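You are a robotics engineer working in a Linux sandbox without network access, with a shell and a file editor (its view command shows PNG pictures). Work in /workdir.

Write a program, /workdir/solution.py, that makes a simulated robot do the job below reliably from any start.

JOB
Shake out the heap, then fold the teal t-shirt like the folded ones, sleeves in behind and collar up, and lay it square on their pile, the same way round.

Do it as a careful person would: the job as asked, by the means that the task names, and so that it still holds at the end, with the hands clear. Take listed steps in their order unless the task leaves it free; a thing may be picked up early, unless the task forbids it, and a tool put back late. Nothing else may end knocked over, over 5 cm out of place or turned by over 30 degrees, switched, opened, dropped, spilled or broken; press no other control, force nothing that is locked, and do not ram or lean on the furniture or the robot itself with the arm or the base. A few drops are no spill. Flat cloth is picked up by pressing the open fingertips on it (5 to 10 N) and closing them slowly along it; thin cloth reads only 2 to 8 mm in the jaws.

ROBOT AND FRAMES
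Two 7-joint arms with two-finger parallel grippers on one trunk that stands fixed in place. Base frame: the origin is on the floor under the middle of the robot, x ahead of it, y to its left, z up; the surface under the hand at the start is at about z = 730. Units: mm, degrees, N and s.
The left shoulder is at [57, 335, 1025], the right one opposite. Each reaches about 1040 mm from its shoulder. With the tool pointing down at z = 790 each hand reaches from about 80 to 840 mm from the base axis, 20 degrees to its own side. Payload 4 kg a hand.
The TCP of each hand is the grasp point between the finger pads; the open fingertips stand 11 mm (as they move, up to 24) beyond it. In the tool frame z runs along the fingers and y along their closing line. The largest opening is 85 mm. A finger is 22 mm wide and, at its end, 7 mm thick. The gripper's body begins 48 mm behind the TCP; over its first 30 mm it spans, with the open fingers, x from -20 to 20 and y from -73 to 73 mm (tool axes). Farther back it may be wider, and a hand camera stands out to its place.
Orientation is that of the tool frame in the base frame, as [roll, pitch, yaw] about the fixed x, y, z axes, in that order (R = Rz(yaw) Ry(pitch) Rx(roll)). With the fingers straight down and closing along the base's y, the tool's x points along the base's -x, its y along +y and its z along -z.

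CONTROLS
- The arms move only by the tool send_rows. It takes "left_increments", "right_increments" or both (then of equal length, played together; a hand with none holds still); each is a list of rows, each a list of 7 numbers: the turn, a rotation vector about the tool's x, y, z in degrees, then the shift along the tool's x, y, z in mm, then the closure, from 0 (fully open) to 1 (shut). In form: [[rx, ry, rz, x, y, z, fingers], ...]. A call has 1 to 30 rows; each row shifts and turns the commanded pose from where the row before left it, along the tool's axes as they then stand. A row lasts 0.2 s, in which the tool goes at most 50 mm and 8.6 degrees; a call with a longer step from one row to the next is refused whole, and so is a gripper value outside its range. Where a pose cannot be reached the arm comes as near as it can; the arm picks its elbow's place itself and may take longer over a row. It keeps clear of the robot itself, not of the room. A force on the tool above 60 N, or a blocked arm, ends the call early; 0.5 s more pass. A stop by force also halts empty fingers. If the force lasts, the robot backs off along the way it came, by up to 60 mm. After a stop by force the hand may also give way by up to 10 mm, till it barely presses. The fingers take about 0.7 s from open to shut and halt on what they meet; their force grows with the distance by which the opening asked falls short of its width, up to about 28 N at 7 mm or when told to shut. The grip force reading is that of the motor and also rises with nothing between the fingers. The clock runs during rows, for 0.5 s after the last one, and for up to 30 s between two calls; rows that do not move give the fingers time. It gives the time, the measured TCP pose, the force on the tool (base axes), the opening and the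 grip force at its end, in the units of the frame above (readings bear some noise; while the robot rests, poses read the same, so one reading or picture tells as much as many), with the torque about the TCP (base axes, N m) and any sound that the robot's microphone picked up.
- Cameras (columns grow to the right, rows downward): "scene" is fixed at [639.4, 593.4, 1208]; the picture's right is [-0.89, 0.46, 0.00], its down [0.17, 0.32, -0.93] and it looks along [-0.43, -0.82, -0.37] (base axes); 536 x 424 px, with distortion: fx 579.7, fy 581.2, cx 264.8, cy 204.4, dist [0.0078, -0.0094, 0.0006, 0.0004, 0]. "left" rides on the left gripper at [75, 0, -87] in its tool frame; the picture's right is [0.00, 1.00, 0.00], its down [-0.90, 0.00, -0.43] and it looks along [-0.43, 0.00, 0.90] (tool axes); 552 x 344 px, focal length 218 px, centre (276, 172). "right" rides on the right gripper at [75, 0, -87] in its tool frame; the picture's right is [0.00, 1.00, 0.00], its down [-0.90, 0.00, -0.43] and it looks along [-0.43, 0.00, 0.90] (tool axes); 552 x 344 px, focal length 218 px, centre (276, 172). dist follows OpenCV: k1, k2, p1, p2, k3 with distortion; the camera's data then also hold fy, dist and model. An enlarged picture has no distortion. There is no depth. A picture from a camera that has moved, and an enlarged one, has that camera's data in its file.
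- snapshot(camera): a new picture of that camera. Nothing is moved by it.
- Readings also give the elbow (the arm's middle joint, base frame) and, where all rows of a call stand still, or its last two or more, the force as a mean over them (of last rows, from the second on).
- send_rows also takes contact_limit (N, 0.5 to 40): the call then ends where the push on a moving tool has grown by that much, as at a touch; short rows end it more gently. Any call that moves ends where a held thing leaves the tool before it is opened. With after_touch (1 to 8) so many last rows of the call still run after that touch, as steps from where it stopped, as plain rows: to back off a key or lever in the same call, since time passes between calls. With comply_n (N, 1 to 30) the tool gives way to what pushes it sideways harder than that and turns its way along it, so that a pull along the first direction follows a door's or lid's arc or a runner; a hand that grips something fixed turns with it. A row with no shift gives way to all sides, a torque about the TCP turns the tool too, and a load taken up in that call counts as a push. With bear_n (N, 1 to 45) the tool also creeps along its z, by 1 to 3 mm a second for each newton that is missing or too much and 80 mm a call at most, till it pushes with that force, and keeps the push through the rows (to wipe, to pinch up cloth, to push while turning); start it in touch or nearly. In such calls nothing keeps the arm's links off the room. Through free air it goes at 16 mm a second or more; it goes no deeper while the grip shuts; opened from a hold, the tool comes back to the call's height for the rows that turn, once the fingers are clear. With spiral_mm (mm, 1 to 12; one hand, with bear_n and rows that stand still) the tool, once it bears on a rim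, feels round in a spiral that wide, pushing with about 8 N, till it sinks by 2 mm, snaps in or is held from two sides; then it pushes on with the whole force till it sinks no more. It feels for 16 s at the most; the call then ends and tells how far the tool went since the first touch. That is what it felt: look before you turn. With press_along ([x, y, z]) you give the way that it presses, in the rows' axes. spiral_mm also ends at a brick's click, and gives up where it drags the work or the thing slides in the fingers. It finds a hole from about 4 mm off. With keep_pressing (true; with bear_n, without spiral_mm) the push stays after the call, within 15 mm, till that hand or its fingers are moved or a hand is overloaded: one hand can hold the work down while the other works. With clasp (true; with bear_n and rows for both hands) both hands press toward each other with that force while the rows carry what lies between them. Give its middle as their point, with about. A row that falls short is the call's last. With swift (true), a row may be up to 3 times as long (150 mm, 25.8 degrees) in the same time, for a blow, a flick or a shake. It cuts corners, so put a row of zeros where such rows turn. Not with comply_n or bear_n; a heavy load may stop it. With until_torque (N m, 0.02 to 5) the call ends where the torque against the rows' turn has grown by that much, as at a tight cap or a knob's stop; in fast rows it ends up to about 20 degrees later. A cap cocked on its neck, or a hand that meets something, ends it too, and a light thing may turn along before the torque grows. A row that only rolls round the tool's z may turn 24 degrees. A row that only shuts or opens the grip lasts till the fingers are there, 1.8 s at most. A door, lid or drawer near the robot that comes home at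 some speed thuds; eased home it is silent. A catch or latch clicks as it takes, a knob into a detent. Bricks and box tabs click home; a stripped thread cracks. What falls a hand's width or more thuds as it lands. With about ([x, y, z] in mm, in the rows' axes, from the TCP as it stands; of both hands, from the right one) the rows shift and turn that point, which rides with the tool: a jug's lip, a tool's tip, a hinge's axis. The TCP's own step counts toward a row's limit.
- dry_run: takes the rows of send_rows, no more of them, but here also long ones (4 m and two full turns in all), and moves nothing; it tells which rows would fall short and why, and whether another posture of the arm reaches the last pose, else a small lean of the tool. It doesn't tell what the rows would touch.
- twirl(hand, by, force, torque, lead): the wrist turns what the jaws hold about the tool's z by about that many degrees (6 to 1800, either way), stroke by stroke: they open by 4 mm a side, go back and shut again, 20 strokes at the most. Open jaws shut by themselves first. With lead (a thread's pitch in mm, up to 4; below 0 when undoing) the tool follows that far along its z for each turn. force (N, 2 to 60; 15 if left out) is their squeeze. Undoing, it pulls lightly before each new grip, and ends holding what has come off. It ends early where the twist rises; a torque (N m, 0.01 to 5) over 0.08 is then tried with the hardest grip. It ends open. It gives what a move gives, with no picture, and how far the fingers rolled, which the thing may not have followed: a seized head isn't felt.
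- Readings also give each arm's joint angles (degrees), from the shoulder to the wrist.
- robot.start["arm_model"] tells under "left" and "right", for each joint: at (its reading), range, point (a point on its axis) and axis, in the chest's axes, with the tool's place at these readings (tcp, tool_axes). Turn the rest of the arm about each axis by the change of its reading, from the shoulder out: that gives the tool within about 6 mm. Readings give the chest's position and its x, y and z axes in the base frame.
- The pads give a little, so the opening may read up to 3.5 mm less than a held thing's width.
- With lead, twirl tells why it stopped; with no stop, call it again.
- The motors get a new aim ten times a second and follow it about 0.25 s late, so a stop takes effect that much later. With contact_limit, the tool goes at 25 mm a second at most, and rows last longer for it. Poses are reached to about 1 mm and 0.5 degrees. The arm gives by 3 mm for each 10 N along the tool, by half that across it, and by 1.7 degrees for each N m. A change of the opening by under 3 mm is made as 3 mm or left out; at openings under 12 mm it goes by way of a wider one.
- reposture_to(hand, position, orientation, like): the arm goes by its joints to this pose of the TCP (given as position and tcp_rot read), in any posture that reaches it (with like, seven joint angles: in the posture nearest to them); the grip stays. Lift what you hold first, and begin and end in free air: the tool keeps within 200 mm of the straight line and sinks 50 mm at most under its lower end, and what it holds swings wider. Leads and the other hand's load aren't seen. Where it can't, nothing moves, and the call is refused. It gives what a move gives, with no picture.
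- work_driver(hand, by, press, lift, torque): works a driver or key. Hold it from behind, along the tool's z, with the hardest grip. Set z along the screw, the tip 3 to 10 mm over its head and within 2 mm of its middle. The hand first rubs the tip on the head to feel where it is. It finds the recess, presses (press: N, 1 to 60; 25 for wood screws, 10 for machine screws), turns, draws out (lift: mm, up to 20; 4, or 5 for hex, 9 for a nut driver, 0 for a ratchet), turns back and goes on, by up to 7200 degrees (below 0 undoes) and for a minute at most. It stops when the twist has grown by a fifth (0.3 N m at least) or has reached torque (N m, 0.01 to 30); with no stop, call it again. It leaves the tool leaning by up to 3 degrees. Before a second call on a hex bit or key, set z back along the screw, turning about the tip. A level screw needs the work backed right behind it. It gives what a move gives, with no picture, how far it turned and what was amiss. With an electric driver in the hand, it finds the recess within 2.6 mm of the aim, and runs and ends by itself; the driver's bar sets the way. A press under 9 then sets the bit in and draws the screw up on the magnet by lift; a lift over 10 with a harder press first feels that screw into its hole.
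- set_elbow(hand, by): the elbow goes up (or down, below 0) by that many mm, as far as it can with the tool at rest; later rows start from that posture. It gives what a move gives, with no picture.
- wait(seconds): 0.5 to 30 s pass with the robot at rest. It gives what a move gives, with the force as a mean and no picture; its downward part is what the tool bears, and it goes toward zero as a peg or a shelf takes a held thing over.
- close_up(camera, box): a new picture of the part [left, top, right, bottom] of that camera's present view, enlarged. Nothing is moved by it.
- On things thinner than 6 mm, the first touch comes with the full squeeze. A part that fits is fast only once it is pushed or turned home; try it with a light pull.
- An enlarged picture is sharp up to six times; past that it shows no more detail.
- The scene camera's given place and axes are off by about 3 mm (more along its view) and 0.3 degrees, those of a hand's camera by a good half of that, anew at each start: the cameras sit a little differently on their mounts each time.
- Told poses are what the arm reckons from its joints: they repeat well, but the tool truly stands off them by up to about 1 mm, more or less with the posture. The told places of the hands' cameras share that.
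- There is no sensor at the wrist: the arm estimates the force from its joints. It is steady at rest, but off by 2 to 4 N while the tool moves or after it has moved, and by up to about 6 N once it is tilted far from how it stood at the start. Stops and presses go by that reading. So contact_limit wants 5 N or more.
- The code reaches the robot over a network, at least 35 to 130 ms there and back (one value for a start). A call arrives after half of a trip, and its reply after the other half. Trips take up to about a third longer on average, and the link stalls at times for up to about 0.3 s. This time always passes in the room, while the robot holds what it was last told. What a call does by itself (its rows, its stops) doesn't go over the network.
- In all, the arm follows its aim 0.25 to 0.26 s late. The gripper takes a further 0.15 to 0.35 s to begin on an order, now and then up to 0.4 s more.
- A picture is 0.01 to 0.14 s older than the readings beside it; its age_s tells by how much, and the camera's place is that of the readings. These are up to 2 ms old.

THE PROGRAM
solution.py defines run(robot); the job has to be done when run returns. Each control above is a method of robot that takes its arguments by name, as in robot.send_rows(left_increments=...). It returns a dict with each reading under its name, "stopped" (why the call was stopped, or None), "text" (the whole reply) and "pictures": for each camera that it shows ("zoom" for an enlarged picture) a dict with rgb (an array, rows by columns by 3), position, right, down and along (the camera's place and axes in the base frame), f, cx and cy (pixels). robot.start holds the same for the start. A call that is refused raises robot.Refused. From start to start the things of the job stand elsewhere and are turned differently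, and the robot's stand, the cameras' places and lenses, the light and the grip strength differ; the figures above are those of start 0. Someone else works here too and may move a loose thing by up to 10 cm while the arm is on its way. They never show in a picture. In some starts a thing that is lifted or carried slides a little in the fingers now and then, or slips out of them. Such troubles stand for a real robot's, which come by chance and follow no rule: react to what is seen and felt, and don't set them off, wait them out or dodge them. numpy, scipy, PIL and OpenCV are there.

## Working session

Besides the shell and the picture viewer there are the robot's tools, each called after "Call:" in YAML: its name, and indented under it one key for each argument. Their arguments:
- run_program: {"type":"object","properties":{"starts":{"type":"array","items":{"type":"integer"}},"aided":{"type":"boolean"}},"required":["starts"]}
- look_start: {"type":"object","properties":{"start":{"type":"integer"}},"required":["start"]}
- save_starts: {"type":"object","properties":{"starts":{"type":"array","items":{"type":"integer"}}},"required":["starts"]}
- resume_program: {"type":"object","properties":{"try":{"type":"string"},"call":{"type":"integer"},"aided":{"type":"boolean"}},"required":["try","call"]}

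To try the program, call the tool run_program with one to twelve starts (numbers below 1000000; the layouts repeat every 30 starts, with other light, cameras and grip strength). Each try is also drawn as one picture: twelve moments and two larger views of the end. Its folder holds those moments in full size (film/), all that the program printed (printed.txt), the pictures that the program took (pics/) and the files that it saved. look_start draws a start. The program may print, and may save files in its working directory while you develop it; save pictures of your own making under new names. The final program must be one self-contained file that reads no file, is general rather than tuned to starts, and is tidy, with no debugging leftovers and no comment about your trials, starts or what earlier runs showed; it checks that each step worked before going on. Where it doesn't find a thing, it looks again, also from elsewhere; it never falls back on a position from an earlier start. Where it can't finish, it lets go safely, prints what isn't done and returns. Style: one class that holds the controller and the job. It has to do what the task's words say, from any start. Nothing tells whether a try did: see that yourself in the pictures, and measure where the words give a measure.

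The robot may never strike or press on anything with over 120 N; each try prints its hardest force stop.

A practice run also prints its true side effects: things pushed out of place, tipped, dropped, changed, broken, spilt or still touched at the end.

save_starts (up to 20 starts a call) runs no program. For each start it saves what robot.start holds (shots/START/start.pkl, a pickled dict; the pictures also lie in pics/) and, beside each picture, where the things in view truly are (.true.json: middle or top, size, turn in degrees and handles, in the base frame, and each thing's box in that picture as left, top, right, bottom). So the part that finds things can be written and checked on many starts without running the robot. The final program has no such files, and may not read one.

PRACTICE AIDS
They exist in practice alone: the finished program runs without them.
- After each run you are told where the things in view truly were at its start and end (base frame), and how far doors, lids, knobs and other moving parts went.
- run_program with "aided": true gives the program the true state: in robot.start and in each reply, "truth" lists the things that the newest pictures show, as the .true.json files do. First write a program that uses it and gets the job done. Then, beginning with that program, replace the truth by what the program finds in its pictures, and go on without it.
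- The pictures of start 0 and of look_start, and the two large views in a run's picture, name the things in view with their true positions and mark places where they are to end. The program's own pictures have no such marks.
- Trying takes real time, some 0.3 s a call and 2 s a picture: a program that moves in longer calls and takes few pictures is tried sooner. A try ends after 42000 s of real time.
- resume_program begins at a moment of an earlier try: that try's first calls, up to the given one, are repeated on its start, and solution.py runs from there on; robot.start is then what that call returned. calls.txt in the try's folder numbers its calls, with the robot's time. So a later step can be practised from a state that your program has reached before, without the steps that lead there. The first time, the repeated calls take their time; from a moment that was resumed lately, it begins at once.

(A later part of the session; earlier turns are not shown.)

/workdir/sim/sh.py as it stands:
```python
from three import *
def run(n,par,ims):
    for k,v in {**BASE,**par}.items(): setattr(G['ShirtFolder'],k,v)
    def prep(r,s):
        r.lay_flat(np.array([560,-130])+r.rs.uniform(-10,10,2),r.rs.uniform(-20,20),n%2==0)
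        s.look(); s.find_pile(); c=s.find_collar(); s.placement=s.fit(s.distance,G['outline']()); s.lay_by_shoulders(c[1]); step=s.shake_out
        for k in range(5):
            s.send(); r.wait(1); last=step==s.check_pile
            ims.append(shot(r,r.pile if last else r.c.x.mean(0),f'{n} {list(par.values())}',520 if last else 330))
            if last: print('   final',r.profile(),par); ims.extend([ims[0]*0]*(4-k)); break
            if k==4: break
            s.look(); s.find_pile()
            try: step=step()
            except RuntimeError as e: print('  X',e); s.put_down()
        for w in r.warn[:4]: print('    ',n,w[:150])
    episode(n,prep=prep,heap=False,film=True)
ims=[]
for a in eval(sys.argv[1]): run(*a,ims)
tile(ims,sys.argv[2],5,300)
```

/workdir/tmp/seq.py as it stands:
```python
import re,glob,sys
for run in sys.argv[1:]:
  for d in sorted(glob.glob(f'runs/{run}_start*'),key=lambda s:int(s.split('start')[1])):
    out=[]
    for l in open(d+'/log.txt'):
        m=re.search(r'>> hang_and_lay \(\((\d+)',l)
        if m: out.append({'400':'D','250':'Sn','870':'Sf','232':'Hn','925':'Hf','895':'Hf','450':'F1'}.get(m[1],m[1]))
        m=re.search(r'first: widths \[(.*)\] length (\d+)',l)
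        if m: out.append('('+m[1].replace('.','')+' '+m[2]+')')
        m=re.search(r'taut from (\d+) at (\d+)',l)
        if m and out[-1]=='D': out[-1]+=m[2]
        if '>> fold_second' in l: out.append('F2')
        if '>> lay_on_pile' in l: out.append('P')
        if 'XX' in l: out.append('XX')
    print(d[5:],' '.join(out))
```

```bash
cd /workdir; sed -n 420,943p src/main.py
```

```text
        closing = [JAW] * (3 + int(lean / 15)) + [0.8 * JAW, 0.6 * JAW, 0.4 * JAW, 0, 0, 0]
        self.squeeze(list(grips), closing)
        for _ in range(3):
            thin = [hand for hand in layered if self.state[hand + "_grip_width"] + self.state[hand + "_finger_force"] / 50 < TWO_LAYERS]
            if thin:
                self.squeeze(thin, [JAW] * 4)
                for shift, rise in ((0, 14), (10, 0), (0, -10)):
                    self.glide({hand: self.aim[hand] + [*-SIDE[hand] * shift * np.cos(np.radians([line, line - 90])), rise, 0, 0, 0, 0] for hand in thin}, ease=False)
                self.send()
                self.squeeze(thin, closing)
        weak = [hand for hand in grips if self.state[hand + "_finger_force"] < (3 if hand in layered else 10)]
        if weak:
            self.squeeze(weak, [max(self.state[hand + "_grip_width"] for hand in weak) + 6] * 2 + [0, 0, 0])

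    def squeeze(self, hands, openings):
        """Runs the fingers through these openings while they bear on the cloth."""
        self.settle()
        rest = self.aim
        for step, opening in enumerate(openings):
            rub = {hand: 0.6 * (-1) ** step * toward(rest[hand][3]) for hand in hands}
            self.aim = {**rest, **{hand: rest[hand] + [rub[hand].real, rub[hand].imag, 0, 0, 0, 0, opening - rest[hand][6]] for hand in hands}}
            self.pause(1)
        self.send(hands, bear_n=8)
        self.settle()

    def release(self, sweep=0j, hands=None):
        """Queues opening the fingers, brushing them along by sweep and lifting them off the cloth."""
        hands = hands or list(self.twist)
        self.twist = {hand: twist for hand, twist in self.twist.items() if hand not in hands}
        self.set_fingers(hands, JAW)
        for shift, rise in ((0j, 1), (0j, 1), (sweep, 4)):
            self.glide({hand: self.pose(hand, flat(self.aim[hand]) + shift, self.aim[hand][2] + rise) for hand in hands}, speed=150, ease=False)
        self.glide({hand: self.pose(hand, z=self.aim[hand][2] + 130) for hand in hands}, speed=400, ease=False)

    def put_down(self):
        """Lowers whatever is still held to the table and lets go of it, also if the way down is blocked."""
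        hands, self.twist, self.queue, self.collar_way = list(self.twist), {}, [], 0j
        with suppress(*self.troubles):
            self.settle()
            self.glide({hand: self.pose(hand, z=min(self.aim[hand][2], PILE_TOP + 66)) for hand in hands}, speed=400)
            self.send()
        with suppress(*self.troubles):
            self.settle()
            self.release(hands=hands or HANDS)
            self.send()

    # ------------------------------------------------------------------ seeing

    def look_pose(self, hand, shift=0j):
        place, turn = LOOKOUTS[hand]
        out = self.outward(hand, place + shift)
        return self.pose(hand, place + shift, 1318, heading(out) + turn, 25 * unit(out))

    def set_fingers(self, hands, opening):
        self.aim = {**self.aim, **{hand: np.r_[self.aim[hand][:6], opening] for hand in hands}}
        self.pause(2)

    def look(self, hands=HANDS, shift=0j):
        """Raises the hands, takes their pictures and finds the shirt in them."""
        self.go({hand: self.look_pose(hand, shift) for hand in hands})
        if any(self.aim[hand][6] < 85 for hand in hands):
            self.set_fingers(hands, 85)
            self.send()
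        self.pictures = [self.robot.snapshot(camera=hand)["pictures"][hand] for hand in hands]
        self.find_shirt(TABLE + 4)

    def survey(self):
        """Finds the shirt and the pile, looking from other places too if one of them does not show."""
        for shift in (0j, 140 + 0j, 60 + 120j):
            try:
                self.look(HANDS, shift)
            except RuntimeError:
                continue
            self.find_pile()
            if self.pile:
                return
        raise RuntimeError("the shirt or the pile is not in view")

    def colours(self, z):
        """Maps, at a height, of where all cameras see the shirt's teal, the pile's purple and a print."""
        fingers = [FINGERS_IN_VIEW, FINGERS_IN_VIEW * [-1, 1] + [552, 0]]
        clear = cv2.fillPoly(np.ones(self.pictures[0]["rgb"].shape[:2], np.float32), fingers, 0)
        shares = np.full((3, *GRID.shape), np.inf)
        for picture in self.pictures:
            pixels = pixels_of(picture, GRID, z)
            seen = cv2.remap(clear, pixels, None, cv2.INTER_LINEAR) > 0.99
            rgb = cv2.GaussianBlur(cv2.remap(np.float32(picture["rgb"]), pixels, None, cv2.INTER_LINEAR), (0, 0), 1)
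            brightness = rgb.sum(2)
            table = seen & (brightness > np.percentile(brightness[seen], 55))
            red, green, blue = np.moveaxis(rgb / np.median(rgb[table], 0), 2, 0)
            contrast = np.array([(green - red) / 0.085, (blue - green) / 0.14, (red - blue) / 0.25])
            shares = np.where(seen, np.minimum(shares, contrast), shares)
        return np.isfinite(shares) & (shares > 1)

    def find_shirt(self, z):
        teal, purple, ink = self.colours(z)
        teal = ndimage.binary_opening(teal)
        if teal.sum() * CELL ** 2 < 8000:
            raise RuntimeError("the shirt is not in view")
        labels = ndimage.label(ink)[0]
        rims = [np.bincount(labels[ndimage.binary_dilation(cloth, iterations=6)], minlength=labels.max() + 1) for cloth in (teal, purple)]
        self.ink = ink & (rims[0] > rims[1])[labels]
        self.shirt = ndimage.binary_fill_holes(largest(ndimage.binary_closing(teal | self.ink, iterations=4)))
        self.distance = signed_distance(self.shirt)

    def find_pile(self):
        """Updates the placement of the pile's top shirt, unless too little of it shows."""
        top = ndimage.binary_closing(largest(self.colours(PILE_TOP - 6)[1]), iterations=5)
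        top = ndimage.binary_opening(ndimage.binary_fill_holes(top), iterations=2)
        if top.sum() * CELL ** 2 > 1.6 * HALF_WIDTH * LENGTH:
            self.pile = self.fit(signed_distance(top), outline(-HALF_WIDTH + 2, HALF_WIDTH - 2, CREASE + 4))

    @staticmethod
    def refine(distance, shape, placement):
        """Draws an outline onto the nearest edges. Gives its placement and the length that then matches."""
        (points, normals), (origin, axis) = shape, placement
        for reach in (24, 18, 14, 10, 8, 6, 6, 6):
            places = origin + axis * points
            gaps, ways = sample(distance, places), slope(distance, places)
            weights = np.exp(-(gaps / reach) ** 2 / 2) * (dot(ways, axis * normals) > 0.85)
            rates = np.c_[ways.real, ways.imag, dot(ways, 1j * axis * points) / 300]
            step = -np.linalg.solve(rates.T @ (weights[:, None] * rates) + 0.5 * np.eye(3), rates.T @ (weights * gaps))
            origin, axis = origin + flat(step), axis * np.exp(1j * step[2] / 300)
        return (origin, axis), 6 * weights.sum()

    def fit(self, distance, shape, way=0j):
        """The placement at which an outline follows most of a region's edge and leaves least of it out.

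        Its axis is sought near way, if that is given.
        """
        edge = GRID[np.abs(distance) < 1][::3]
        points, normals = shape[0][::2], shape[1][::2]
        middle, turns = edge.mean(), heading(slope(distance, edge)[:, None] / normals)
        votes = np.zeros((90, 120, 120), np.float32)
        for change in (-2, -1, 0, 1, 2):
            turn = (np.round(turns / 4).astype(int) + change) % 90
            origin = (edge[:, None] - toward(4 * turn) * points - middle) / 10 + 60.5 + 60.5j
            np.add.at(votes, (turn, *(np.clip(part, 0, 119).astype(int) for part in (origin.real, origin.imag))), 1)
        votes = ndimage.gaussian_filter(votes, (0.5, 0.9, 0.9), mode="wrap")
        votes[dot(toward(4 * np.arange(90)), way) < 0.7 * abs(way)] = 0
        peaks = np.argwhere((votes == ndimage.maximum_filter(votes, 5, mode="wrap")) & (votes > 0))
        results = []
        for turn, row, column in peaks[np.argsort(-votes[tuple(peaks.T)])[:30]]:
            (origin, axis), matched = self.refine(distance, shape, (middle + 10 * complex(row - 60, column - 60), toward(4 * turn)))
            left_out = ((distance < -6) & ~enclosed(origin + axis * points)).sum() * CELL ** 2
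            results.append((matched - left_out / 50, (origin, axis)))
        return max(results, key=lambda result: result[0])[1]

    def on_shirt(self, places):
        return self.placement[0] + self.placement[1] * places

    def cloth(self, placement):
        """The places that the shirt covers, counted as on a shirt at this placement."""
        return (GRID[self.shirt] - placement[0]) / placement[1]

    def misfit(self, shape):
        """By how much the shirt falls short of each point of an outline, and how far it sticks out of it."""
        places = self.on_shirt(shape[0])
        return sample(self.distance, places), signed_distance(enclosed(places))[self.shirt].max()

    def face_up(self):
        return (self.ink & (np.abs(GRID - self.on_shirt(PRINT)) < 85)).sum() * CELL ** 2 > 3000

    def rim(self, reach, least):
        """Points round the shirt at steps of 2 mm, its bend there over so many steps, and its corners that bend more than least."""
        pixels = max(cv2.findContours(np.uint8(self.shirt), cv2.RETR_EXTERNAL, cv2.CHAIN_APPROX_NONE)[0], key=len)[:, 0]
        rim = evenly(ndimage.gaussian_filter1d(GRID[pixels[:, 1], pixels[:, 0]], 1, mode="wrap"), 2)
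        bend = heading((np.roll(rim, -reach) - rim) * (rim - np.roll(rim, reach)).conj())
        return rim, bend, np.flatnonzero((bend == ndimage.maximum_filter1d(bend, 3 * reach // 2 + 1, mode="wrap")) & (bend > least))

    def find_top_edge(self):
        """A place on each shoulder, if the shirt's edge runs in one arch from cuff to cuff."""
        rim, _, tips = self.rim(22, 62)
        for first, last in zip(tips, np.r_[tips[1:], tips[:1] + len(rim)]):
            walk = rim.take(range(first, last + 1), mode="wrap")
            arch = dot(walk - walk[0], -1j * unit(walk[-1] - walk[0]))
            if 670 < 2 * len(walk) < 840 and 70 < arch[len(walk) // 2] < 205 and arch.min() > -12:
                return walk[[65, -65]]
        return None

    def find_collar(self):
        """The collar's two tips and a place on each shoulder, if the collar shows on the shirt's edge."""
        rim, bend, tips = self.rim(11, 25)
        best, least = None, 11.0
        for first in tips:
            for last in [tip for tip in np.r_[tips, tips + len(rim)] if 48 < tip - first < 95]:
                chord = rim[last % len(rim)] - rim[first]
                walk = (rim.take(range(first - 38, last + 39), mode="wrap") - rim[first]) / unit(chord)
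                neck = walk[38:-38]
                curve = np.clip(4 * neck.real * (1 - neck.real / abs(chord)) / abs(chord), 0, 1) ** 0.8
                sag = curve @ neck.imag / (curve @ curve + 1e-9)
                falls = heading(np.array([-walk[0].conj(), walk[-1] - abs(chord)]))
                errors = np.r_[(abs(chord) - 143) / 16, (sag - 16) / 8, np.std(neck.imag - sag * curve) / 2.5, (falls - 28) / 17]
                chest = rim[first] + chord / 2 + 120j * unit(chord)
                if errors @ errors < least and sample(self.distance, chest)[0] < -45:
                    best, least = (first, last), errors @ errors
        if best is None:
            return None
        shoulders = []
        for tip, step in zip(best, (-1, 1)):
            bends = np.abs(bend.take(tip + step * np.arange(25, 90), mode="wrap"))
            shoulders.append(tip + step * (25 + np.argmax(np.r_[bends > 35, True])))
        return rim.take(best, mode="wrap"), rim.take(shoulders, mode="wrap")

    def edge_at(self, side, along):
        """How far from its middle line the shirt ends on one side, at these places along it."""
        cloth = self.cloth(self.placement)
        return np.array([(side * cloth.imag[np.abs(cloth.real - place) < 3]).max(initial=0) for place in along])

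    def straight_edge(self, side):
        """The line that one side follows, as its distance from the middle line and its slant, and how far the side strays from it."""
        along = np.arange(HEM.real + 30, 215, 12)
        edge = self.edge_at(side, along)
        slant, width = stats.siegelslopes(edge, along)
        return width, side * slant, np.abs(edge - width - slant * along).max()

    # ------------------------------------------------------------------ shaking out

    def hang_and_trail(self, height):
        """Lifts the shirt in the right hand, shakes it and draws it out on the table, up to a height of the hand.

        Gives its loose tip, the heading in which that points and the length from the hand to it.
        """
        top, end = 680 + 130j, 330 - 390j
        self.glide({RIGHT: self.pose(RIGHT, z=TABLE + 176)},
                   {RIGHT: self.pose(RIGHT, top, 1516, heading(self.outward(RIGHT, top)))}, speed=550)
        for shift, z in ((-40j, 1426), (0, 1516), (-40j, 1426), (0, 1516)):
            self.glide({RIGHT: self.pose(RIGHT, top + shift, z)}, ease=False)
        self.pause(2)
        self.glide({RIGHT: self.pose(RIGHT, end, TABLE + height, heading(self.outward(RIGHT, end)))}, speed=400)
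        self.look([LEFT])
        cloth = GRID[self.shirt]
        tip = cloth[np.argmax(dot(cloth, top - end))]
        return tip, heading(top - end), abs(tip - end) + 0.55 * height

    def take_off_pile(self, place):
        """Pinches the shirt at a place on the pile and draws it onto the table."""
        self.go({RIGHT: self.look_pose(RIGHT, -250j)})
        self.pinch({LEFT: self.grip_near(LEFT, place, heading(self.outward(LEFT, place)))})
        self.glide(*({LEFT: self.pose(LEFT, stop, TABLE + rise, heading(self.outward(LEFT, stop)))}
                     for stop, rise in ((place, 340), (560 + 0j, 340), (580 - 140j, 70))), speed=400)
        self.release()

    def lay_by_diagonal(self):
        """Hangs the shirt from its lowest tip till it hangs from corner to corner, and lays it down by these."""
        self.lays, self.collar_way, self.undone = [], 0j, "the heap is not shaken out"
        middle = GRID[self.shirt].mean()
        if self.off_pile(middle) < 0:
            self.take_off_pile(middle)
            return self.lay_by_diagonal
        inner = self.distance < max(-16 - 14 * self.mishaps, 0.8 * self.distance.min())
        cloth = GRID[inner & self.within_reach(RIGHT, GRID) & (self.off_pile(GRID) > 45)]
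        tip = cloth[np.argmax(np.abs(cloth - middle))] if len(cloth) else middle
        self.go({LEFT: self.look_pose(LEFT)})
        self.pinch({RIGHT: self.grip_near(RIGHT, tip, heading(middle - tip), 400)})
        tip, way, length = self.hang_and_trail(86)
        for _ in range(4):
            self.release()
            self.pinch({RIGHT: self.grip_near(RIGHT, tip, way)})
            tip, way, length = self.hang_and_trail(206)
            if length > 640:
< truncated lines 262-271 >
...h hangs by drop. With longest the hands feel for the span, up to that, at which it is taut.
        """
        away, top = toward(line - 90) * np.sign(600 - end.real), TABLE + drop + 16
        start = end + (longest or span) / 2 * toward(line) + away * (drop + 25)
        self.carry(start - 200 * away, line, span, top - 20)
        span, last = self.pull_taut(longest) if longest else (span, span + 10)
        start = end + span / 2 * toward(line) + away * (drop + 25)
        for back, dip in ((70, 0), (180, 50)):
            self.glide(self.pair(start - back * away, line, span, top - dip), ease=False)
        self.glide(self.pair(start, line, span, top), speed=450, ease=False)
        self.pause(1)
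        middle = end + (span + last) / 4 * toward(line)
        self.glide(*(self.pair(middle + back * away, line, width, TABLE + rise)
                     for back, rise, width in ((26, 30, max(span, last)), (0, 9, last))), speed=400)
        self.release(-sweep * away)

    def pull_taut(self, longest):
        """Moves the hands apart till the cloth between them pulls back. Gives spans at which it is taut and at ease."""
        self.send()
        (middle, line, span), z = self.held_line(), self.aim[RIGHT][2]
        self.settle()
        self.glide(self.pair(middle, line, longest, z), speed=50, ease=False)
        self.send(contact_limit=6)
        taut = self.held_line()[2]
        return max(taut - 10, span), max(taut - 35, span)

    def carry(self, middle, line, span, z):
        """Queues lifting the pair of hands and swinging them round to a pose."""
        start, (middle0, line0, span0) = dict(self.aim), self.held_line()
        stops = []
        for share in np.linspace(0, 1, 9)[1:]:
            across = share ** 1.5
            stop = self.pair(middle0 + across * (middle - middle0), line0 + across * (line - line0), span0 + share * (span - span0), z)
            for hand, pose in stop.items():
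                pose[2] += (1 - share) * (start[hand][2] - z)
                pose[3] += (1 - share) * (start[hand][3] - line0 - self.twist[hand])
            stops.append(stop)
        self.glide(*stops, speed=500)

    def take(self, grips, later, span, layered=()):
        """Pinches the shirt at two grips. Gives the span nearest to the wanted one that suits them."""
        self.pinch(grips, line_of(grips[RIGHT][0], grips[LEFT][0]), [(middle, line, span) for middle, line in later], layered)
        return np.clip(span, *(self.held_line()[2] + np.array([-40, 70]))) - 4

    def lay_by(self, grips, end, line, drop, span, sweep, fold=False):
        """Takes the shirt at two grips and lays it down anew. For a fold it is held by both layers and drawn taut."""
        middle = end + span / 2 * toward(line)
        span = self.take(grips, [(middle + along * np.sign(600 - end.real), line) for along in (0, drop)], span, [LEFT] * fold)
        held = self.held_line()[2]
        self.hang_and_lay(end, line, drop, held + 11 if fold else span, fold and held + 55, sweep)

    def clear_of_pile(self, end, line, span):
        """Moves the right hand's last place to the right till the left hand ends beside the pile."""
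        ends = end - 10j * np.arange(16)
        return ends[np.argmax(np.r_[self.off_pile(ends + span * toward(line))[:-1] > 50, True])]

    def corner(self, corner):
        """The tip of the cloth that stands for a corner of the fitted outline."""
        cloth = GRID[self.shirt]
        offsets = cloth - self.on_shirt(corner)
        return cloth[np.argmax(dot(offsets, self.placement[1] * unit(corner + 80)) - 0.3 * np.abs(offsets))]

    def turns_face_up(self, right, left):
        """Whether the shirt, held at these places and laid down toward the robot, comes to lie face up."""
        return self.face_up() == (dot(self.on_shirt(-60) - right, -1j * (left - right)) > 0)

    def shows_print(self, middle, line, top):
        """Whether the scene camera sees the print on the shirt that hangs below this line."""
        self.send()
        picture = self.robot.snapshot(camera="scene")["pictures"]["scene"]
        along, down = np.meshgrid(np.arange(-200, 200, 4), np.arange(40, 400, 4))
        rgb = cv2.remap(np.float32(picture["rgb"]), pixels_of(picture, middle + along * toward(line), top - down), None, cv2.INTER_LINEAR)
        area = ((rgb[..., 0] > 2 * rgb[..., 2]) & (rgb[..., 0] > 50)).sum() * 4 ** 2
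        return area > 1200

    def lay_by_shoulders(self, shoulders):
        """Hangs the shirt from its shoulders, sees where its front is and lays it down with that up."""
        grips = shoulders is not None and self.two_grips(*sorted(shoulders, key=np.imag))
        if not grips:
            return False
        self.lays.append("shoulders")
        near, middle, far, top = 250 - 110j, 490 - 110j, 870 - 110j, TABLE + 596
        sight = heading(flat(self.robot.start["pictures"]["scene"]["position"]) - middle)
        line = sight + (38 if sight < 90 else -38)
        span = self.take(grips, [(middle, line), (near, 90), (far, 90)], abs(grips[LEFT][0] - grips[RIGHT][0]) + 12)
        self.carry(middle, line, span, top)
        front_is_far = self.shows_print(middle, line, top) == (line > sight)
        self.hang_and_lay((near if front_is_far else far) - 0.5j * span, 90, 580, span)
        self.collar_way = -1 + 0j if front_is_far else 1 + 0j
        return True

    def lay_by_hem(self):
        """Hangs the shirt from the corners of its hem and lays it down in the direction that brings it face up."""
        right, left = sorted((self.corner(on_side(HEM, side)) for side in (1, -1)), key=np.imag)
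        grips = self.two_grips(right, left, 90, inset=5)
        if not grips or abs(left - right) < 300:
            return False
        self.lays.append("hem")
        if self.turns_face_up(right, left):
            self.lay_by(grips, self.clear_of_pile(232 - 215j, 78, 440), 78, 660, 412, 20)
            self.collar_way = toward(-12)
        else:
            self.lay_by(grips, 925 - 250j, 97, 650, 412, 20)
            self.collar_way = toward(187)
        return True

    def spread_out(self):
        """Makes the first fold if the shirt lies open and face up. Else lays it anew, by shoulders and hem in turn."""
        self.undone = "the shirt does not lie open and smooth"
        collar, shape = self.find_collar(), outline()
        self.placement = self.fit(self.distance, shape, self.collar_way)
        gaps, beyond = self.misfit(shape)
        body_open = (np.abs(gaps[shape[0].real < -30]) < 25).mean() > 0.6 and beyond < 90
        if body_open:
            shoulders = self.on_shirt(np.array([SLEEVE_TOP, SLEEVE_TOP.conjugate()]))
        else:
            shoulders = collar[1] if collar else self.find_top_edge()
        if body_open and collar and self.face_up() and self.fold_first_side(collar[0].mean()):
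            return self.fold_second_side
        if len(self.lays) < (6 if body_open else 4):
            hem_first = body_open and self.lays[-1:] != ["hem"]
            hem_shows = body_open or (np.abs(gaps) < 12).mean() > 0.25 and beyond < 200
            if hem_first and self.lay_by_hem() or self.lay_by_shoulders(shoulders) or hem_shows and self.lay_by_hem():
                return self.spread_out
        return self.lay_by_diagonal()

    # ------------------------------------------------------------------ folding

    def fold_grips(self, width):
        """Grips at both ends of a fold line, the right hand's at the shoulder."""
        ends = [self.on_shirt(along + 1j * width) for along in (275, HEM.real - 30)]
        grips = self.two_grips(*ends, inset=5, track=self.placement[1])
        return grips and {**grips, LEFT: (grips[LEFT][0] + 9 * self.placement[1], grips[LEFT][1])}

    def fold_first_side(self, neck):
        """Hangs the face-up shirt from a fold line and lays it down with that side under it, if it lies smooth enough."""
        along = np.arange(HEM.real + 50, HEM.real + 170, 15)
        widths = [np.median(self.edge_at(side, along)) for side in (1, -1)]
        hem = self.on_shirt(HEM.real + 0.5j * (widths[0] - widths[1]))
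        if abs(sum(widths) - 2 * HEM.imag - 8) > 26 or abs(neck - self.on_shirt(COLLAR.real)) > 45:
            return False
        axis = unit(neck - hem)
        self.placement = (neck - COLLAR.real * axis, axis)
        grips = self.fold_grips(-FIRST_FOLD)
        length = abs(grips[LEFT][0] - grips[RIGHT][0]) if grips else 0
        if not 582 < length < 666:
            return False
        self.lays.append("fold")
        self.undone = "the sides are not folded in"
        self.lay_by(grips, 450 - 400j, 90, FIRST_FOLD + CUFF.imag, length, 30, fold=True)
        return True

    def square_up(self, middle, slant):
        """Puts the placement's middle line at this distance from where it was, and at this slant."""
        self.placement = (self.on_shirt(1j * middle), self.placement[1] * unit(1 + 1j * slant))

    def neck_offset(self):
        """How far the collar's middle lies to the side of the placement's middle line, or None if no collar shows."""
        collar, (origin, axis) = self.find_collar(), self.placement
        return ((collar[0].mean() - origin) / axis).imag if collar else None

    def fold_second_side(self):
        """Lifts the far fold line till the side beyond it hangs, and lays it back with that side under it."""
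        edge = FIRST_FOLD + FOLD_BULGE
        self.placement = self.fit(self.distance, outline(-edge), -1j)
        width, slant, stray = self.straight_edge(-1)
        self.square_up(edge - width, slant)
        grips = self.fold_grips(SECOND_FOLD)
        if stray > 20 or abs(width - edge) > 18 or abs(self.neck_offset() or 0) > 25 or not self.face_up() or not grips:
            return self.lay_by_diagonal()
        line, inward = line_of(grips[RIGHT][0], grips[LEFT][0]), -1j * self.placement[1]
        self.pinch(grips, line, [(self.on_shirt(-60 - 90j), line, 600)], [LEFT])
        middle, line, span = self.held_line()
        self.glide(*(self.pair(middle + shift * inward + gain / 2 * toward(line), line, span + gain, TABLE + rise)
                     for shift, rise, gain in ((30, 25, 0), (225, 230, 15))), speed=350)
        taut, eased = self.pull_taut(span + 55)
        self.glide(*(self.pair(middle + shift * inward + 8 * toward(line), line, width, TABLE + rise)
                     for shift, rise, width in ((35, 30, taut), (12, 8, eased))), speed=300)
        self.release(-30 * inward)
        return self.lay_on_pile

    def way_to_pile(self, middle, line):
        """Poses (x, y, z, line) of the pair of hands: back over the hem, so that it rolls under, and round onto the pile."""
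        axis, (origin, way) = self.placement[1], self.pile
        keys = [(middle + place * axis, line, TABLE + rise) for place, rise in ((245, 108), (-185 + 20j, 118))]
        keys += [(origin + way * (CREASE + 22 + place), heading(way) + 90 + turn, PILE_TOP + rise) for place, turn, rise in RUN_IN]
        keys = np.array([(place.real, place.imag, z, turned) for place, turned, z in keys])
        walked = np.r_[0, np.cumsum(np.linalg.norm(np.diff(keys[:, :3], axis=0), axis=1))]
        return PchipInterpolator(walked, keys)(np.linspace(0, walked[-1], 25))

    def lay_on_pile(self):
        """Lifts the strip at its crease, so that it doubles, and draws it onto the pile with the collar trailing."""
        self.placement = self.fit(self.distance, outline(-FIRST_FOLD - FOLD_BULGE, SECOND_FOLD), -1j)
        widths, slants, strays = zip(*(self.straight_edge(side) for side in (1, -1)))
        self.square_up((widths[0] - widths[1]) / 2, np.mean(slants))
        if max(strays) > 18 or abs(sum(widths) - 2 * HALF_WIDTH + 6) > 22 or not self.face_up():
            return self.lay_by_diagonal()
        self.undone = "the shirt does not lie square on the pile"
        axis, middle = self.placement[1], self.on_shirt(self.cloth(self.placement).real.max() - LENGTH)
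        line, span = heading(axis) + 90 + CREASE_SLANT, sum(widths) - 82
        path = self.way_to_pile(middle, line)
        grips = {hand: (middle + SIDE[hand] * span / 2 * toward(line), line) for hand in HANDS}
        self.pinch(grips, line, [(flat(key), key[3], span) for key in path[::6]], HANDS)
        span = self.held_line()[2] + 10
        self.glide(*(self.pair(middle + along * axis, line, span, TABLE + rise) for along, rise in ((17, 25), (122, 78), (245, 108))), speed=300)
        self.glide(*(self.pair(flat(key), key[3], span, key[2]) for key in path), speed=400)
        self.release(-30 * self.pile[1])
        return self.check_pile

    def packet_fault(self):
        """What is wrong with the folded shirt as it lies on the pile, or None."""
        self.find_shirt(PILE_TOP + 14)
        self.placement = self.pile
        cloth, neck = self.cloth(self.pile), self.neck_offset()
        edges = np.array([self.edge_at(side, np.arange(CREASE + 30, 220, 10)) for side in (1, -1)])
        usual, widest = np.median(edges, axis=1), np.array([cloth.imag.max(), -cloth.imag.min()])
        errors = np.r_[edges.min(axis=1) - HALF_WIDTH, widest - HALF_WIDTH, cloth.real.min() - CREASE, cloth.real.max() - COLLAR.real]
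        bare = ndimage.binary_opening(self.colours(PILE_TOP - 6)[1] & (self.distance > 25), iterations=2)
        if not self.face_up() or neck is None or abs(neck - (usual[0] - usual[1]) / 2) > 25:
            return "the collar does not show in the middle on top"
        if np.abs(errors).max() > 23 or bare.any():
            return "the shirt does not lie square on the pile"
        if (widest - usual).max() > 15:
            return "a part of the shirt sticks out"
        return None

    def check_pile(self):
        """Looks straight down on the pile. Begins anew if the shirt does not lie neatly on it and there is time left."""
        middle = self.pile[0] + self.pile[1] * (CREASE + LENGTH / 2)
        self.look([LEFT], middle - 80 * unit(self.outward(LEFT, middle)) - LOOKOUTS[LEFT][0])
        self.undone = self.packet_fault()
        return self.lay_by_diagonal if self.undone and self.state["clock"] < LAST_REDO else None

    # ------------------------------------------------------------------ the job

    def work(self):
        """Takes step after step, each from a fresh look. One that fails is tried again, and then the work begins anew."""
        step, trouble = self.lay_by_diagonal, ""
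        while step and self.mishaps < 8 and self.state["clock"] < LAST_STEP:
            try:
                self.survey()
                step, self.mishaps, trouble = step(), 0, ""
                self.send()
            except self.troubles as error:
                trouble, self.mishaps = f" ({error})", self.mishaps + 1
                self.put_down()
                if self.mishaps > 2:
                    step = self.lay_by_diagonal
        if self.undone:
            print(f"Not done: {self.undone}{trouble}.")


def run(robot):
    ShirtFolder(robot).work()
```

```bash
cd /workdir; cat src/dev.py; cat src/var.py; cat tmp/ed.py; cat tmp/sh.py; cat tmp/off.py; ls runs | tail -30
```

```text
class Dev(Var):
    folder = "."

    def __init__(self, robot):
        import time
        self.t0, self.count, self.truth = time.time(), 0, None
        self.file = open(self.folder + "/log.txt", "a")
        super().__init__(robot)
        for name in ("lay_by_diagonal", "hang_and_trail", "hang_and_lay", "spread_out", "fold_first_side", "lay_by_shoulders", "lay_by_hem",
                     "fold_second_side", "lay_on_pile", "check_pile", "put_down", "pinch", "take_off_pile"):
            if hasattr(self, name):
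                setattr(self, name, self.traced(name, getattr(self, name)))

    def log(self, *a):
        import time
        print(f"[{time.time() - self.t0:5.0f} c{self.state['clock']:6.1f}]", *a, file=self.file, flush=True)

    def find_collar(self):
        found = super().find_collar()
        self.log("   collar", found and np.round(found))
        self.marks = np.ravel(found) if found else ()
        return found

    def report(self, *a):
        r, v = self.state, lambda x: ",".join(f"{k:.0f}" for k in x)
        self.log(*a, *[f"| {h[0]} {v(r[h + '_position'])} e{v(self.position(h) - self.aim[h][:3])} F{v(r[h + '_wrist_force'])} w{r[h + '_grip_width']} g{r[h + '_finger_force']:.0f} q{v(r[h + '_joint angles'])} el{v(r[h + '_elbow'] - self.joints(h, self.aim[h])[2])}" for h in HANDS])
        for line in r["text"].split("\n"):
            if line.strip() and not line.startswith(("left_", "right_", "chest", "clock")) and "allow" not in line:
                self.log("     !!", line)

    def reposture(self, *a, **k):
        super().reposture(*a, **k)
        self.report("went", a[0])

    def traced(self, name, method):
        def call(*a, **k):
            import re
            self.log(">>", name, re.sub(r"np\.\w+|\.\d+", "", str(a)) if a else "")
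            try:
                return method(*a, **k)
            except Exception as error:
                self.log("XX", name, repr(error))
                raise
        return call

    def send(self, *a, **k):
        rows = len(self.queue)
        try:
            super().send(*a, **k)
        finally:
            if rows: self.report(f"sent {rows}", *k)

    def look(self, *a, **k):
        super().look(*a, **k)
        self.count += 1
        self.marks = ()
        self.dump()

    def find_pile(self):
        old = self.pile
        super().find_pile()
        if self.pile and (old is None or abs(old[0] - self.pile[0]) > 3):
            self.log("   pile middle", np.round(self.pile[0] + self.pile[1] * (CREASE + LENGTH / 2)), round(heading(self.pile[1]), 1))

    def misfit(self, shape):
        gaps, beyond = super().misfit(shape)
        self.log(f"   misfit {np.round(self.placement[0])} {heading(self.placement[1]):.0f} within12 {(np.abs(gaps) < 12).mean():.2f} within25 {(np.abs(gaps) < 25).mean():.2f} max {gaps.max():.0f} beyond {beyond:.0f} up {self.face_up()}")
        self.dump(self.on_shirt(shape[0]))
        return gaps, beyond

    def straight_edge(self, side):
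        found = super().straight_edge(side)
        self.log(f"   edge: {side} width {found[0]:.0f} slant {found[1]:.3f} stray {found[2]:.0f}")
        return found

    def neck_offset(self):
        found = super().neck_offset()
        self.log("   neck:", found and round(found))
        return found

    def fold_grips(self, width):
        grips = super().fold_grips(width)
        along = np.arange(HEM.real + 50, HEM.real + 170, 15)
        self.log(f"first: widths {np.round([np.median(self.edge_at(side, along)) for side in (1, -1)])} length {abs(grips[LEFT][0] - grips[RIGHT][0]) if grips else 0:.0f}")
        return grips

    def pull_taut(self, longest):
        self.send()
        span = self.held_line()[2]
        found = super().pull_taut(longest)
        self.log(f"taut from {span:.0f} at {self.held_line()[2]:.0f}")
        return found

    def packet_fault(self):
        fault = super().packet_fault()
        along, cloth = np.linspace(CREASE + 20, 225, 8), self.cloth(self.pile)
        self.log(f"pile: x {cloth.real.min() - CREASE:.0f} {cloth.real.max() - COLLAR.real:.0f} R {np.round(self.edge_at(-1, along))} {-cloth.imag.min():.0f} L {np.round(self.edge_at(1, along))} {cloth.imag.max():.0f}", fault)
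        return fault

    def pinch(self, grips, *a):
        for hand, (place, yaw) in grips.items():
            for pad in (0.5j * JAW, -0.5j * JAW):
                ends = [tuple(int(v) for v in cell(place + (pad + e) * toward(yaw))[::-1]) for e in (11, -11)]
                cv2.line(self.image, *ends, (0, 0, 255) if hand == RIGHT else (255, 80, 0), 2)
        self.write()
        super().pinch(grips, *a)

    def dump(self, points=(), z=TABLE + 3):
        total, weight = 0, 1e-6
        clear = cv2.fillPoly(np.ones((344, 552), np.float32), [FINGERS_IN_VIEW, FINGERS_IN_VIEW * [-1, 1] + [552, 0]], 0)
        for p in self.pictures:
            rays = np.dstack([GRID.real, GRID.imag, np.full(GRID.shape, z)]) - p["position"]
            depth = np.maximum(rays @ p["along"], 1)
            px = np.float32(np.dstack([p[c] - 0.5 + p["f"] * (rays @ p[a]) / depth for c, a in (("cx", "right"), ("cy", "down"))]))
            w = (cv2.remap(clear, px, None, cv2.INTER_LINEAR) > 0.99) * (600 / np.linalg.norm(rays, axis=2)) ** 30
            rgb = cv2.remap(np.float32(p["rgb"]), px, None, cv2.INTER_CUBIC)
            total, weight = total + w[..., None] * rgb * 225 / np.percentile(rgb, 80, axis=(0, 1)), weight + w[..., None]
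        self.image = np.ascontiguousarray(np.clip(total / weight, 0, 255).astype(np.uint8)[:, :, ::-1])
        for row, column in cell(np.asarray(points, complex)).T:
            if 0 <= row < GRID.shape[0] - 1 and 0 <= column < GRID.shape[1] - 1:
                self.image[int(row + 0.5), int(column + 0.5)] = (0, 0, 255)
        for mark in getattr(self, "marks", ()):
            cv2.circle(self.image, tuple(int(v) for v in cell(mark)[::-1]), 3, (0, 255, 255), 1)
        self.write()

    def write(self):
        cv2.imwrite(f"{self.folder}/dbg_{self.count:02d}.png", self.image[::-1, ::-1])


class Real(Dev):
    """Adds pictures during the folds, the true state and a limit of real time."""

    def __init__(self, robot):
        super().__init__(robot)
        self.folding = False
        self.chosen = False

    def find_pile(self):
        super().find_pile()
        if self.pile and not self.chosen:
            middle, self.chosen = self.pile[0] + self.pile[1] * (CREASE + LENGTH / 2), True
            n = min(PILES, key=lambda n: abs(complex(*PILES[n][:2]) - middle) + 3 * abs(PILES[n][2] - heading(self.pile[1])))
            for name, value in CHOICES.get(n, {}).items():
                globals()[name] = value
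            self.log("choices", n, CHOICES.get(n))

    def traced(self, name, method):
        inner = super().traced(name, method)

        def call(*a, **k):
            if name in ("fold_first_side", "fold_second_side", "lay_on_pile"):
                self.folding = True
            if name in ("spread_out", "lay_by_diagonal", "put_down", "lay_by_hem", "lay_by_shoulders"):
                self.folding = False
            return inner(*a, **k)
        return call

    def snap(self, *cameras):
        for camera in cameras:
            reply = self.robot.snapshot(camera=camera)
        self.log("   snap", cameras)

    def squeeze(self, hands, *a):
        super().squeeze(hands, *a)

    def glide(self, *stops, **k):
        if len(stops) == 25:
            self.send()
            self.snap(*HANDS, "scene")
        super().glide(*stops, **k)

    def release(self, *a, **k):
        if self.folding and self.twist:
            self.send()
            self.snap(*self.twist, "scene")
        super().release(*a, **k)

    def look(self, hands=HANDS, shift=0j):
        import time
        snapshot = self.robot.snapshot
        super().look(hands, shift)
        if len(hands) == 2:
            for thing in (self.robot.snapshot(camera="scene").get("truth") or []):
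                if "teal" in thing["name"] or self.count == 1:
                    self.log("   truth", {k: v for k, v in thing.items() if k not in ("name", "box")})
            if time.time() - self.t0 > LIMIT + 1500 * self.folding:
                raise TimeoutError


def run(robot):
    import traceback
    job = Real(robot)
    try:
        job.work()
    except Exception:
        job.log(traceback.format_exc())
    job.log("end")


LIMIT = 7500
PILES = {0: (466, 400, 4), 1: (446, 415, 4), 2: (512, 457, -5), 3: (389, 443, 1), 4: (419, 481, -1), 5: (476, 394, -18), 6: (457, 441, 14), 7: (463, 459, -13), 8: (425, 383, 5), 10: (474, 523, 22), 11: (459, 427, 1), 12: (477, 464, -3), 13: (432, 460, 7), 14: (507, 475, 20), 15: (494, 388, 2), 16: (430, 422, 8), 17: (458, 455, 15), 18: (506, 417, 20), 19: (406, 495, 4), 20: (516, 516, 20), 21: (462, 501, -6), 22: (475, 404, -12), 23: (457, 446, -11), 24: (469, 419, -14), 25: (513, 521, -8), 26: (474, 443, -15), 27: (491, 498, -1), 28: (464, 526, 10), 29: (474, 487, 17)}
A = dict()
B = dict(RUN_IN=[(402 - 90j, -50, 100), (285 + 20j, -4, 72), (130 + 25j, -1, 78), (0j, 0, 18)], CREASE_SLANT=2.5)
C = dict(RUN_IN=[(430 - 100j, -48, 100), (310 + 15j, 0, 90), (130 + 18j, 1, 70), (0j, 0, 18)], CREASE_SLANT=2.0)
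CHOICES = dict(zip((1, 2, 4, 6, 7, 8, 11, 24, 28, 17, 0, 20), (A, B, C, B, A, C, A, B, C, A, B, C)))


class Var(ShirtFolder):
    pass
class Ed:
    def __init__(s,p): s.p=p; s.t=open(p).read()
    def rep(s,a,b):
        assert s.t.count(a)>=1,a
        s.t=s.t.replace(a,b); s.save()
    def between(s,a,b,new):
        i=s.t.index(a); j=s.t.index(b,i) if b else len(s.t); s.t=s.t[:i]+new+s.t[j:]; s.save()
    def save(s): open(s.p,'w').write(s.t)
m=Ed('/workdir/src/main.py'); d=Ed('/workdir/src/dev.py')
import sys,glob,cv2,numpy as np
sys.path.insert(0,'/workdir')
from tile import tile
# sh.py pattern ids cols [first:last]
pat,ids,cols=sys.argv[1],eval(sys.argv[2]),int(sys.argv[3]); sl=sys.argv[4] if len(sys.argv)>4 else f'-{cols}:'
ims=[]
for n in ids:
    fs=eval(f"sorted(glob.glob(pat%n+'/dbg_*.png'))[{sl}]")
    row=[]
    for f in fs:
        im=cv2.imread(f)[20:-25,20:]; im=cv2.resize(im,None,fx=min(1,1900/cols/im.shape[1]),fy=min(1,1900/cols/im.shape[1]),interpolation=cv2.INTER_AREA); cv2.putText(im,f'{n}:{f[-6:-4]}',(3,14),0,.5,(0,255,255),1); row.append(im)
    ims+=row+([row[0]*0]*(-len(row)%cols) if row and len(sys.argv)<6 else [])
tile(ims,'/workdir/tmp/a.png',cols)
import sys,glob,cv2,json,re,numpy as np
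sys.path.insert(0,'/workdir')
from tile import tile
G={}; exec(compile(open('/workdir/src/main.py').read(),'/workdir/src/main.py','exec'),G); globals().update({k:v for k,v in G.items() if not k.startswith('__')})
def load(f):
    p=json.load(open(f[:-4]+'.json')); p={k:(np.array(v) if isinstance(v,list) else v) for k,v in p.items()}; p['rgb']=cv2.imread(f)[:,:,::-1].copy(); return p
def looks(d):
    """(left,right files, truth dict) of each two-hand look"""
    out=[]
    for f in sorted(glob.glob(d+'/pics/*_left.png'))[1:]:
        k=int(f[-12:-9]); r=f'{d}/pics/{k+1:03d}_right.png'
        try: p=json.load(open(f[:-4]+'.json')); q=json.load(open(r[:-4]+'.json'))
        except: continue
        if p['position'][2]>1300 and q['position'][2]>1300: out.append((f,r))
    T=[eval(l.split('truth ',1)[1]) for l in open(d+'/log.txt') if 'truth {' in l and 'own_corners' in l and 'lies_open' in l]
    return out,T
def blank():
    s=object.__new__(ShirtFolder); s.pile=None; s.mishaps=0; s.lays=0; s.collar_way=0j; return s
def see(fs,z=TABLE+4):
    s=blank(); s.pictures=[load(f) for f in fs]; s.find_shirt(z); return s
def top(s,z=TABLE+3):
    total,weight=0,1e-6
    clear=cv2.fillPoly(np.ones((344,552),np.float32),[FINGERS_IN_VIEW,FINGERS_IN_VIEW*[-1,1]+[552,0]],0)
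    for p in s.pictures:
        px=pixels_of(p,GRID,z); w=(cv2.remap(clear,px,None,cv2.INTER_LINEAR)>.99)*(600/np.hypot(abs(GRID-flat(p['position'])),600))**8
        rgb=cv2.remap(np.float32(p['rgb']),px,None,cv2.INTER_CUBIC); total=total+w[...,None]*rgb*225/np.percentile(rgb,80,axis=(0,1)); weight=weight+w[...,None]
    return np.ascontiguousarray(np.clip(total/weight,0,255).astype('u1')[:,:,::-1])
def mark(im,places,col,r=3):
    for m in np.ravel(places): cv2.circle(im,tuple(int(v) for v in cell(m)[::-1]),r,col,1)
012_start18
012_start19
012_start20
012_start21
012_start22
012_start23
013_start0
013_start10
013_start17
013_start22
013_start24
013_start25
013_start26
013_start27
013_start28
013_start29
013_start3
013_start5
014_start60
014_start61
014_start62
014_start64
014_start66
014_start67
014_start68
014_start71
014_start77
014_start80
014_start84
014_start88
```

```bash
cd /workdir; nproc; cat tmp/fin3.py; python3 tmp/fin3.py 014 "[61,67,71,80]"; sed -n 676,695p src/main.py; python3 tmp/seq.py 014
```

```text
2
import sys; sys.path.insert(0,'/workdir/tmp'); sys.path.insert(0,'/workdir')
from fin import *
run,ids=sys.argv[1],eval(sys.argv[2]); ims=[]
for n in ids:
    d=f'runs/{run}_start{n}'; L=open(d+'/log.txt').read(); x,y,a=re.search(r'pile middle \((\d+)\+(\d+)j\) (\S+)',L).groups(); c=complex(int(x),int(y)); a=float(a); k=L.count('pile: x')
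    lf=sorted(glob.glob(d+f'/pics/*_left.png')); rf=sorted(glob.glob(d+f'/pics/*_right.png'))
    for f in (lf[1],lf[-k],rf[-1]):
        im=warp(load(f),c,a,778 if f!=lf[1] else 766,size=460); im=np.clip(255*(im/255.)**.75,0,255).astype('u1')
        cv2.rectangle(im,(230-143,230-186),(230+143,230+186),(0,0,255),1); cv2.putText(im,f'{n} {f[-13:-4]}',(3,14),0,.5,(0,0,255),1); ims.append(im)
    t=re.findall(r"truth (\{.*'lies_open.*\})",L)[-1]; t=eval(t); loc=lambda p:np.round((complex(*p[:2])-c)*np.exp(-1j*np.radians(a)))
    print(n,'centre',loc(t['centre']),'corners',[loc(p) for p in t['corners']],'own',[loc(p) for p in t['own_corners']],'neck',loc(t['neck']),t['top_z'],'pile',c,a)
tile(ims,'tmp/a.png',3)
61 centre (-1-5j) corners [np.complex128(-153+136j), np.complex128(-162-133j), np.complex128(128-164j), np.complex128(153+141j)] own [np.complex128(164+88j), np.complex128(138-92j), np.complex128(98+22j), np.complex128(36-72j)] neck (173+14j) 815.0 pile (444+416j) 4.4
67 centre (-3-2j) corners [np.complex128(-150-133j), np.complex128(162-152j), np.complex128(148+136j), np.complex128(-150+133j)] own [np.complex128(151+33j), np.complex128(174-81j), np.complex128(40-19j), np.complex128(44-59j)] neck (165+0j) 809.0 pile (462+458j) -13.4
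71 centre (92-428j) corners [np.complex128(36-148j), np.complex128(75-599j), np.complex128(167-612j), np.complex128(116-137j)] own [np.complex128(116-137j), np.complex128(115-172j), np.complex128(120-414j), np.complex128(78-528j)] neck (114-537j) 828.0 pile (455+429j) 1.2
80 centre (-3-14j) corners [np.complex128(-148+121j), np.complex128(-166-139j), np.complex128(151-159j), np.complex128(159+122j)] own [np.complex128(161+46j), np.complex128(135-99j), np.complex128(77+37j), np.complex128(42-69j)] neck (170-9j) 816.0 pile (510+516j) 19.4
        for _ in range(4):
            self.release()
            self.pinch({RIGHT: self.grip_near(RIGHT, tip, way)})
            tip, way, length = self.hang_and_trail(206)
            if length > 640:
                break
        self.pinch({LEFT: self.grip_near(LEFT, tip, way)}, way, [(450 + 0j, 100, 700)])
        self.twist[RIGHT] = self.aim[RIGHT][3] - way
        self.hang_and_lay(400 - 405j, 100, 440, length - 60, 800)
        return self.spread_out

    def hang_and_lay(self, end, line, drop, span, longest=None, sweep=0.0):
        """Lifts the shirt in both hands, shakes it and lays it down across the table, the right hand ending at end.

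        The cloth hangs by drop. With longest the hands feel for the span, up to that, at which it is taut.
        """
        away, top = toward(line - 90) * np.sign(600 - end.real), TABLE + drop + 16
        start = end + (longest or span) / 2 * toward(line) + away * (drop + 25)
        self.carry(start - 200 * away, line, span, top - 20)
        span, last = self.pull_taut(longest) if longest else (span, span + 10)
014_start60 D760 Sn Hf Sn Hf
014_start61 D751 Sf Sf Hn (236 227 602) F1 F2 (231 131 613) P
014_start62 D726 D756
014_start64 D702 D701
014_start66 D759 D732 Hn
014_start67 D783 Sf Hn (235 235 623) F1 F2 (246 132 619) P
014_start68 D753 Sf Hn (235 233 609) F1 F2 (245 133 615) XX
014_start71 D775 Sn Hf (234 232 609) F1 F2 (241 131 623) P
014_start77 D755 Sn Hn Sn Hf
014_start80 D766 Sf Hn (235 231 618) XX XX XX (235 230 598) F1 F2 (233 131 629) P
014_start84 D772 Sn D774
014_start88 D754 D758 D800
```

```bash
cd /workdir; grep -n -B12 -A3 "XX fold_second_side" runs/014_start68/log.txt | cut -c1-330 | head -40; echo ----; grep -n -B12 -A3 "XX fold_first_side" runs/014_start80/log.txt | cut -c1-330 | head -40
```

```text
96-[ 7177 c 217.7]    collar [[489.-431.j 640.-432.j]
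97- [445.-413.j 804.-362.j]]
98-[ 7177 c 217.7]    neck: -8
99-[ 7177 c 217.7] >> pinch ({'left': ((698+225j), (91)), 'right': ((708-390j), (91))}, (90), [((476-95j), (90), 600)], ['left'])
100-[ 7194 c 225.2] went right | l 410,330,1339 e-0,-0,-0 F1,1,-0 w85.2 g0 q4,-6,3,61,0,99,1 el1,2,-0 | r 708,-390,910 e0,-0,-0 F0,1,-2 w85.2 g0 q-4,54,4,45,-3,81,98 el1,4,2
101-[ 7204 c 230.1] went left | l 698,225,910 e0,-0,0 F0,-0,-0 w85.2 g0 q12,53,6,47,-5,80,82 el-2,-10,4 | r 708,-390,910 e0,-0,-0 F0,1,-2 w85.2 g0 q-4,54,4,45,-3,81,98 el1,5,2
102-[ 7214 c 231.5] sent 4 | l 697,226,762 e-1,1,-1 F-1,2,-0 w40.0 g0 q11,62,5,57,-5,62,83 el1,-7,2 | r 708,-390,763 e-0,-0,0 F1,2,-2 w40.8 g0 q-4,62,4,56,-4,62,99 el1,8,4
103-[ 7310 c 234.5] sent 9 bear_n | l 699,225,756 e2,-1,-6 F-2,0,8 w4.8 g5 q11,62,5,57,-5,61,82 el2,-10,-1 | r 710,-390,756 e2,-0,-7 F1,0,10 w5.6 g5 q-4,63,4,56,-4,61,99 el3,7,-1
104-[ 7392 c 236.6] sent 5 bear_n | l 699,225,756 e0,0,0 F-2,0,8 w4.8 g5 q11,62,5,57,-5,61,82 el-0,-9,4 | r 710,-389,756 e0,0,-0 F-1,-1,7 w3.6 g28 q-4,64,4,54,-4,62,99 el3,6,-0
105-[ 7480 c 239.2] sent 6 | l 473,235,978 e-1,-1,-5 F-1,0,-1 w4.0 g3 q15,19,3,96,-1,65,77 el1,-3,1 | r 484,-394,977 e-1,0,-7 F0,3,-3 w3.6 g27 q-7,20,2,95,-1,65,101 el4,2,-0
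106-[ 7530 c 240.7] sent 3 contact_limit | l 473,257,985 e0,0,0 F1,0,-0 w0.0 g22 q13,19,4,96,-1,66,80 el0,-4,1 | r 486,-414,984 e0,0,0 F-0,2,-2 w3.6 g28 q-9,20,3,93,-1,67,103 el2,3,-0
107-[ 7530 c 240.7]      !! stopped in row 3 (left hand): the held thing left the tool; the commanded pose is now the measured one
108:[ 7530 c 240.7] XX fold_second_side RuntimeError('the left hand is empty')
109-[ 7530 c 240.7] >> put_down 
110-[ 7585 c 242.1] sent 3 | l 474,256,856 e0,-1,-0 F-0,0,-1 w0.0 g22 q12,29,2,108,-2,43,80 el1,-2,1 | r 485,-414,856 e-0,1,-0 F-0,2,0 w3.6 g28 q-10,30,2,105,-1,45,104 el1,1,0
111-[ 7678 c 244.8] sent 7 | l 474,257,992 e0,0,0 F0,1,-0 w40.0 g0 q11,18,1,95,-1,67,80 el1,1,1 | r 485,-414,991 e-1,-0,-1 F-1,1,-2 w40.4 g0 q-11,20,1,93,-0,68,103 el-0,-1,1
----
69-[ 5845 c 162.1] >> spread_out 
70-[ 5845 c 162.1]    collar [[899.-270.j 931.-124.j]
71- [798.-414.j 907. +51.j]]
72-[ 5845 c 162.1]    misfit (645-118j) -14 within12 0.67 within25 0.81 max 74 beyond 40 up True
73-[ 5845 c 162.1] >> fold_first_side ((914-197j),)
74-[ 5845 c 162.1] first: widths [235. 231.] length 618
75-[ 5845 c 162.1] >> pinch ({'left': ((248-152j), (165)), 'right': ((846-310j), (165))}, (165), [((450-91j), 90, (617)), ((922-91j), 90, (617))], ['left'])
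76-[ 5868 c 172.9] went right | l 410,330,1340 e-0,-0,-0 F0,-0,0 w85.3 g0 q7,-6,6,62,1,99,-0 el-1,5,-1 | r 840,-309,909 e0,-0,-0 F-1,-0,-1 w85.3 g0 q7,64,17,27,-12,74,166 el1,19,3
77-[ 5879 c 176.6] went left | l 248,-152,910 e-0,-0,-0 F1,1,-0 w85.3 g0 q70,35,2,84,-1,61,-53 el2,1,4 | r 840,-308,909 e0,0,-0 F0,-0,-0 w85.3 g0 q7,64,17,27,-12,74,166 el-0,19,3
78-[ 5895 c 178.1] sent 4 | l 249,-151,763 e-0,1,-0 F-0,-1,3 w40.0 g0 q70,48,2,91,-3,42,-51 el-1,-3,3 | r 841,-308,762 e0,0,-0 F1,-0,-1 w40.3 g0 q6,75,16,29,-12,64,166 el0,19,6
79-[ 6006 c 181.0] sent 9 bear_n | l 249,-152,756 e-1,-0,-7 F0,0,8 w0.0 g30 q70,48,2,91,-3,41,-51 el1,-7,-2 | r 846,-309,757 e6,-0,-6 F1,-2,7 w4.3 g12 q6,76,16,26,-12,65,165 el4,15,-6
80-[ 6006 c 181.0] XX pinch RuntimeError('the left hand is empty')
81:[ 6006 c 181.0] XX fold_first_side RuntimeError('the left hand is empty')
82-[ 6006 c 181.0] XX spread_out RuntimeError('the left hand is empty')
83-[ 6006 c 181.0] >> put_down 
84-[ 6095 c 182.0] sent 2 | l 249,-152,756 e0,0,0 F0,0,8 w0.0 g30 q70,48,2,91,-3,41,-51 el-0,-3,2 | r 846,-310,757 e-0,-0,0 F1,-2,6 w4.1 g10 q4,75,13,29,-14,63,168 el0,16,8
```

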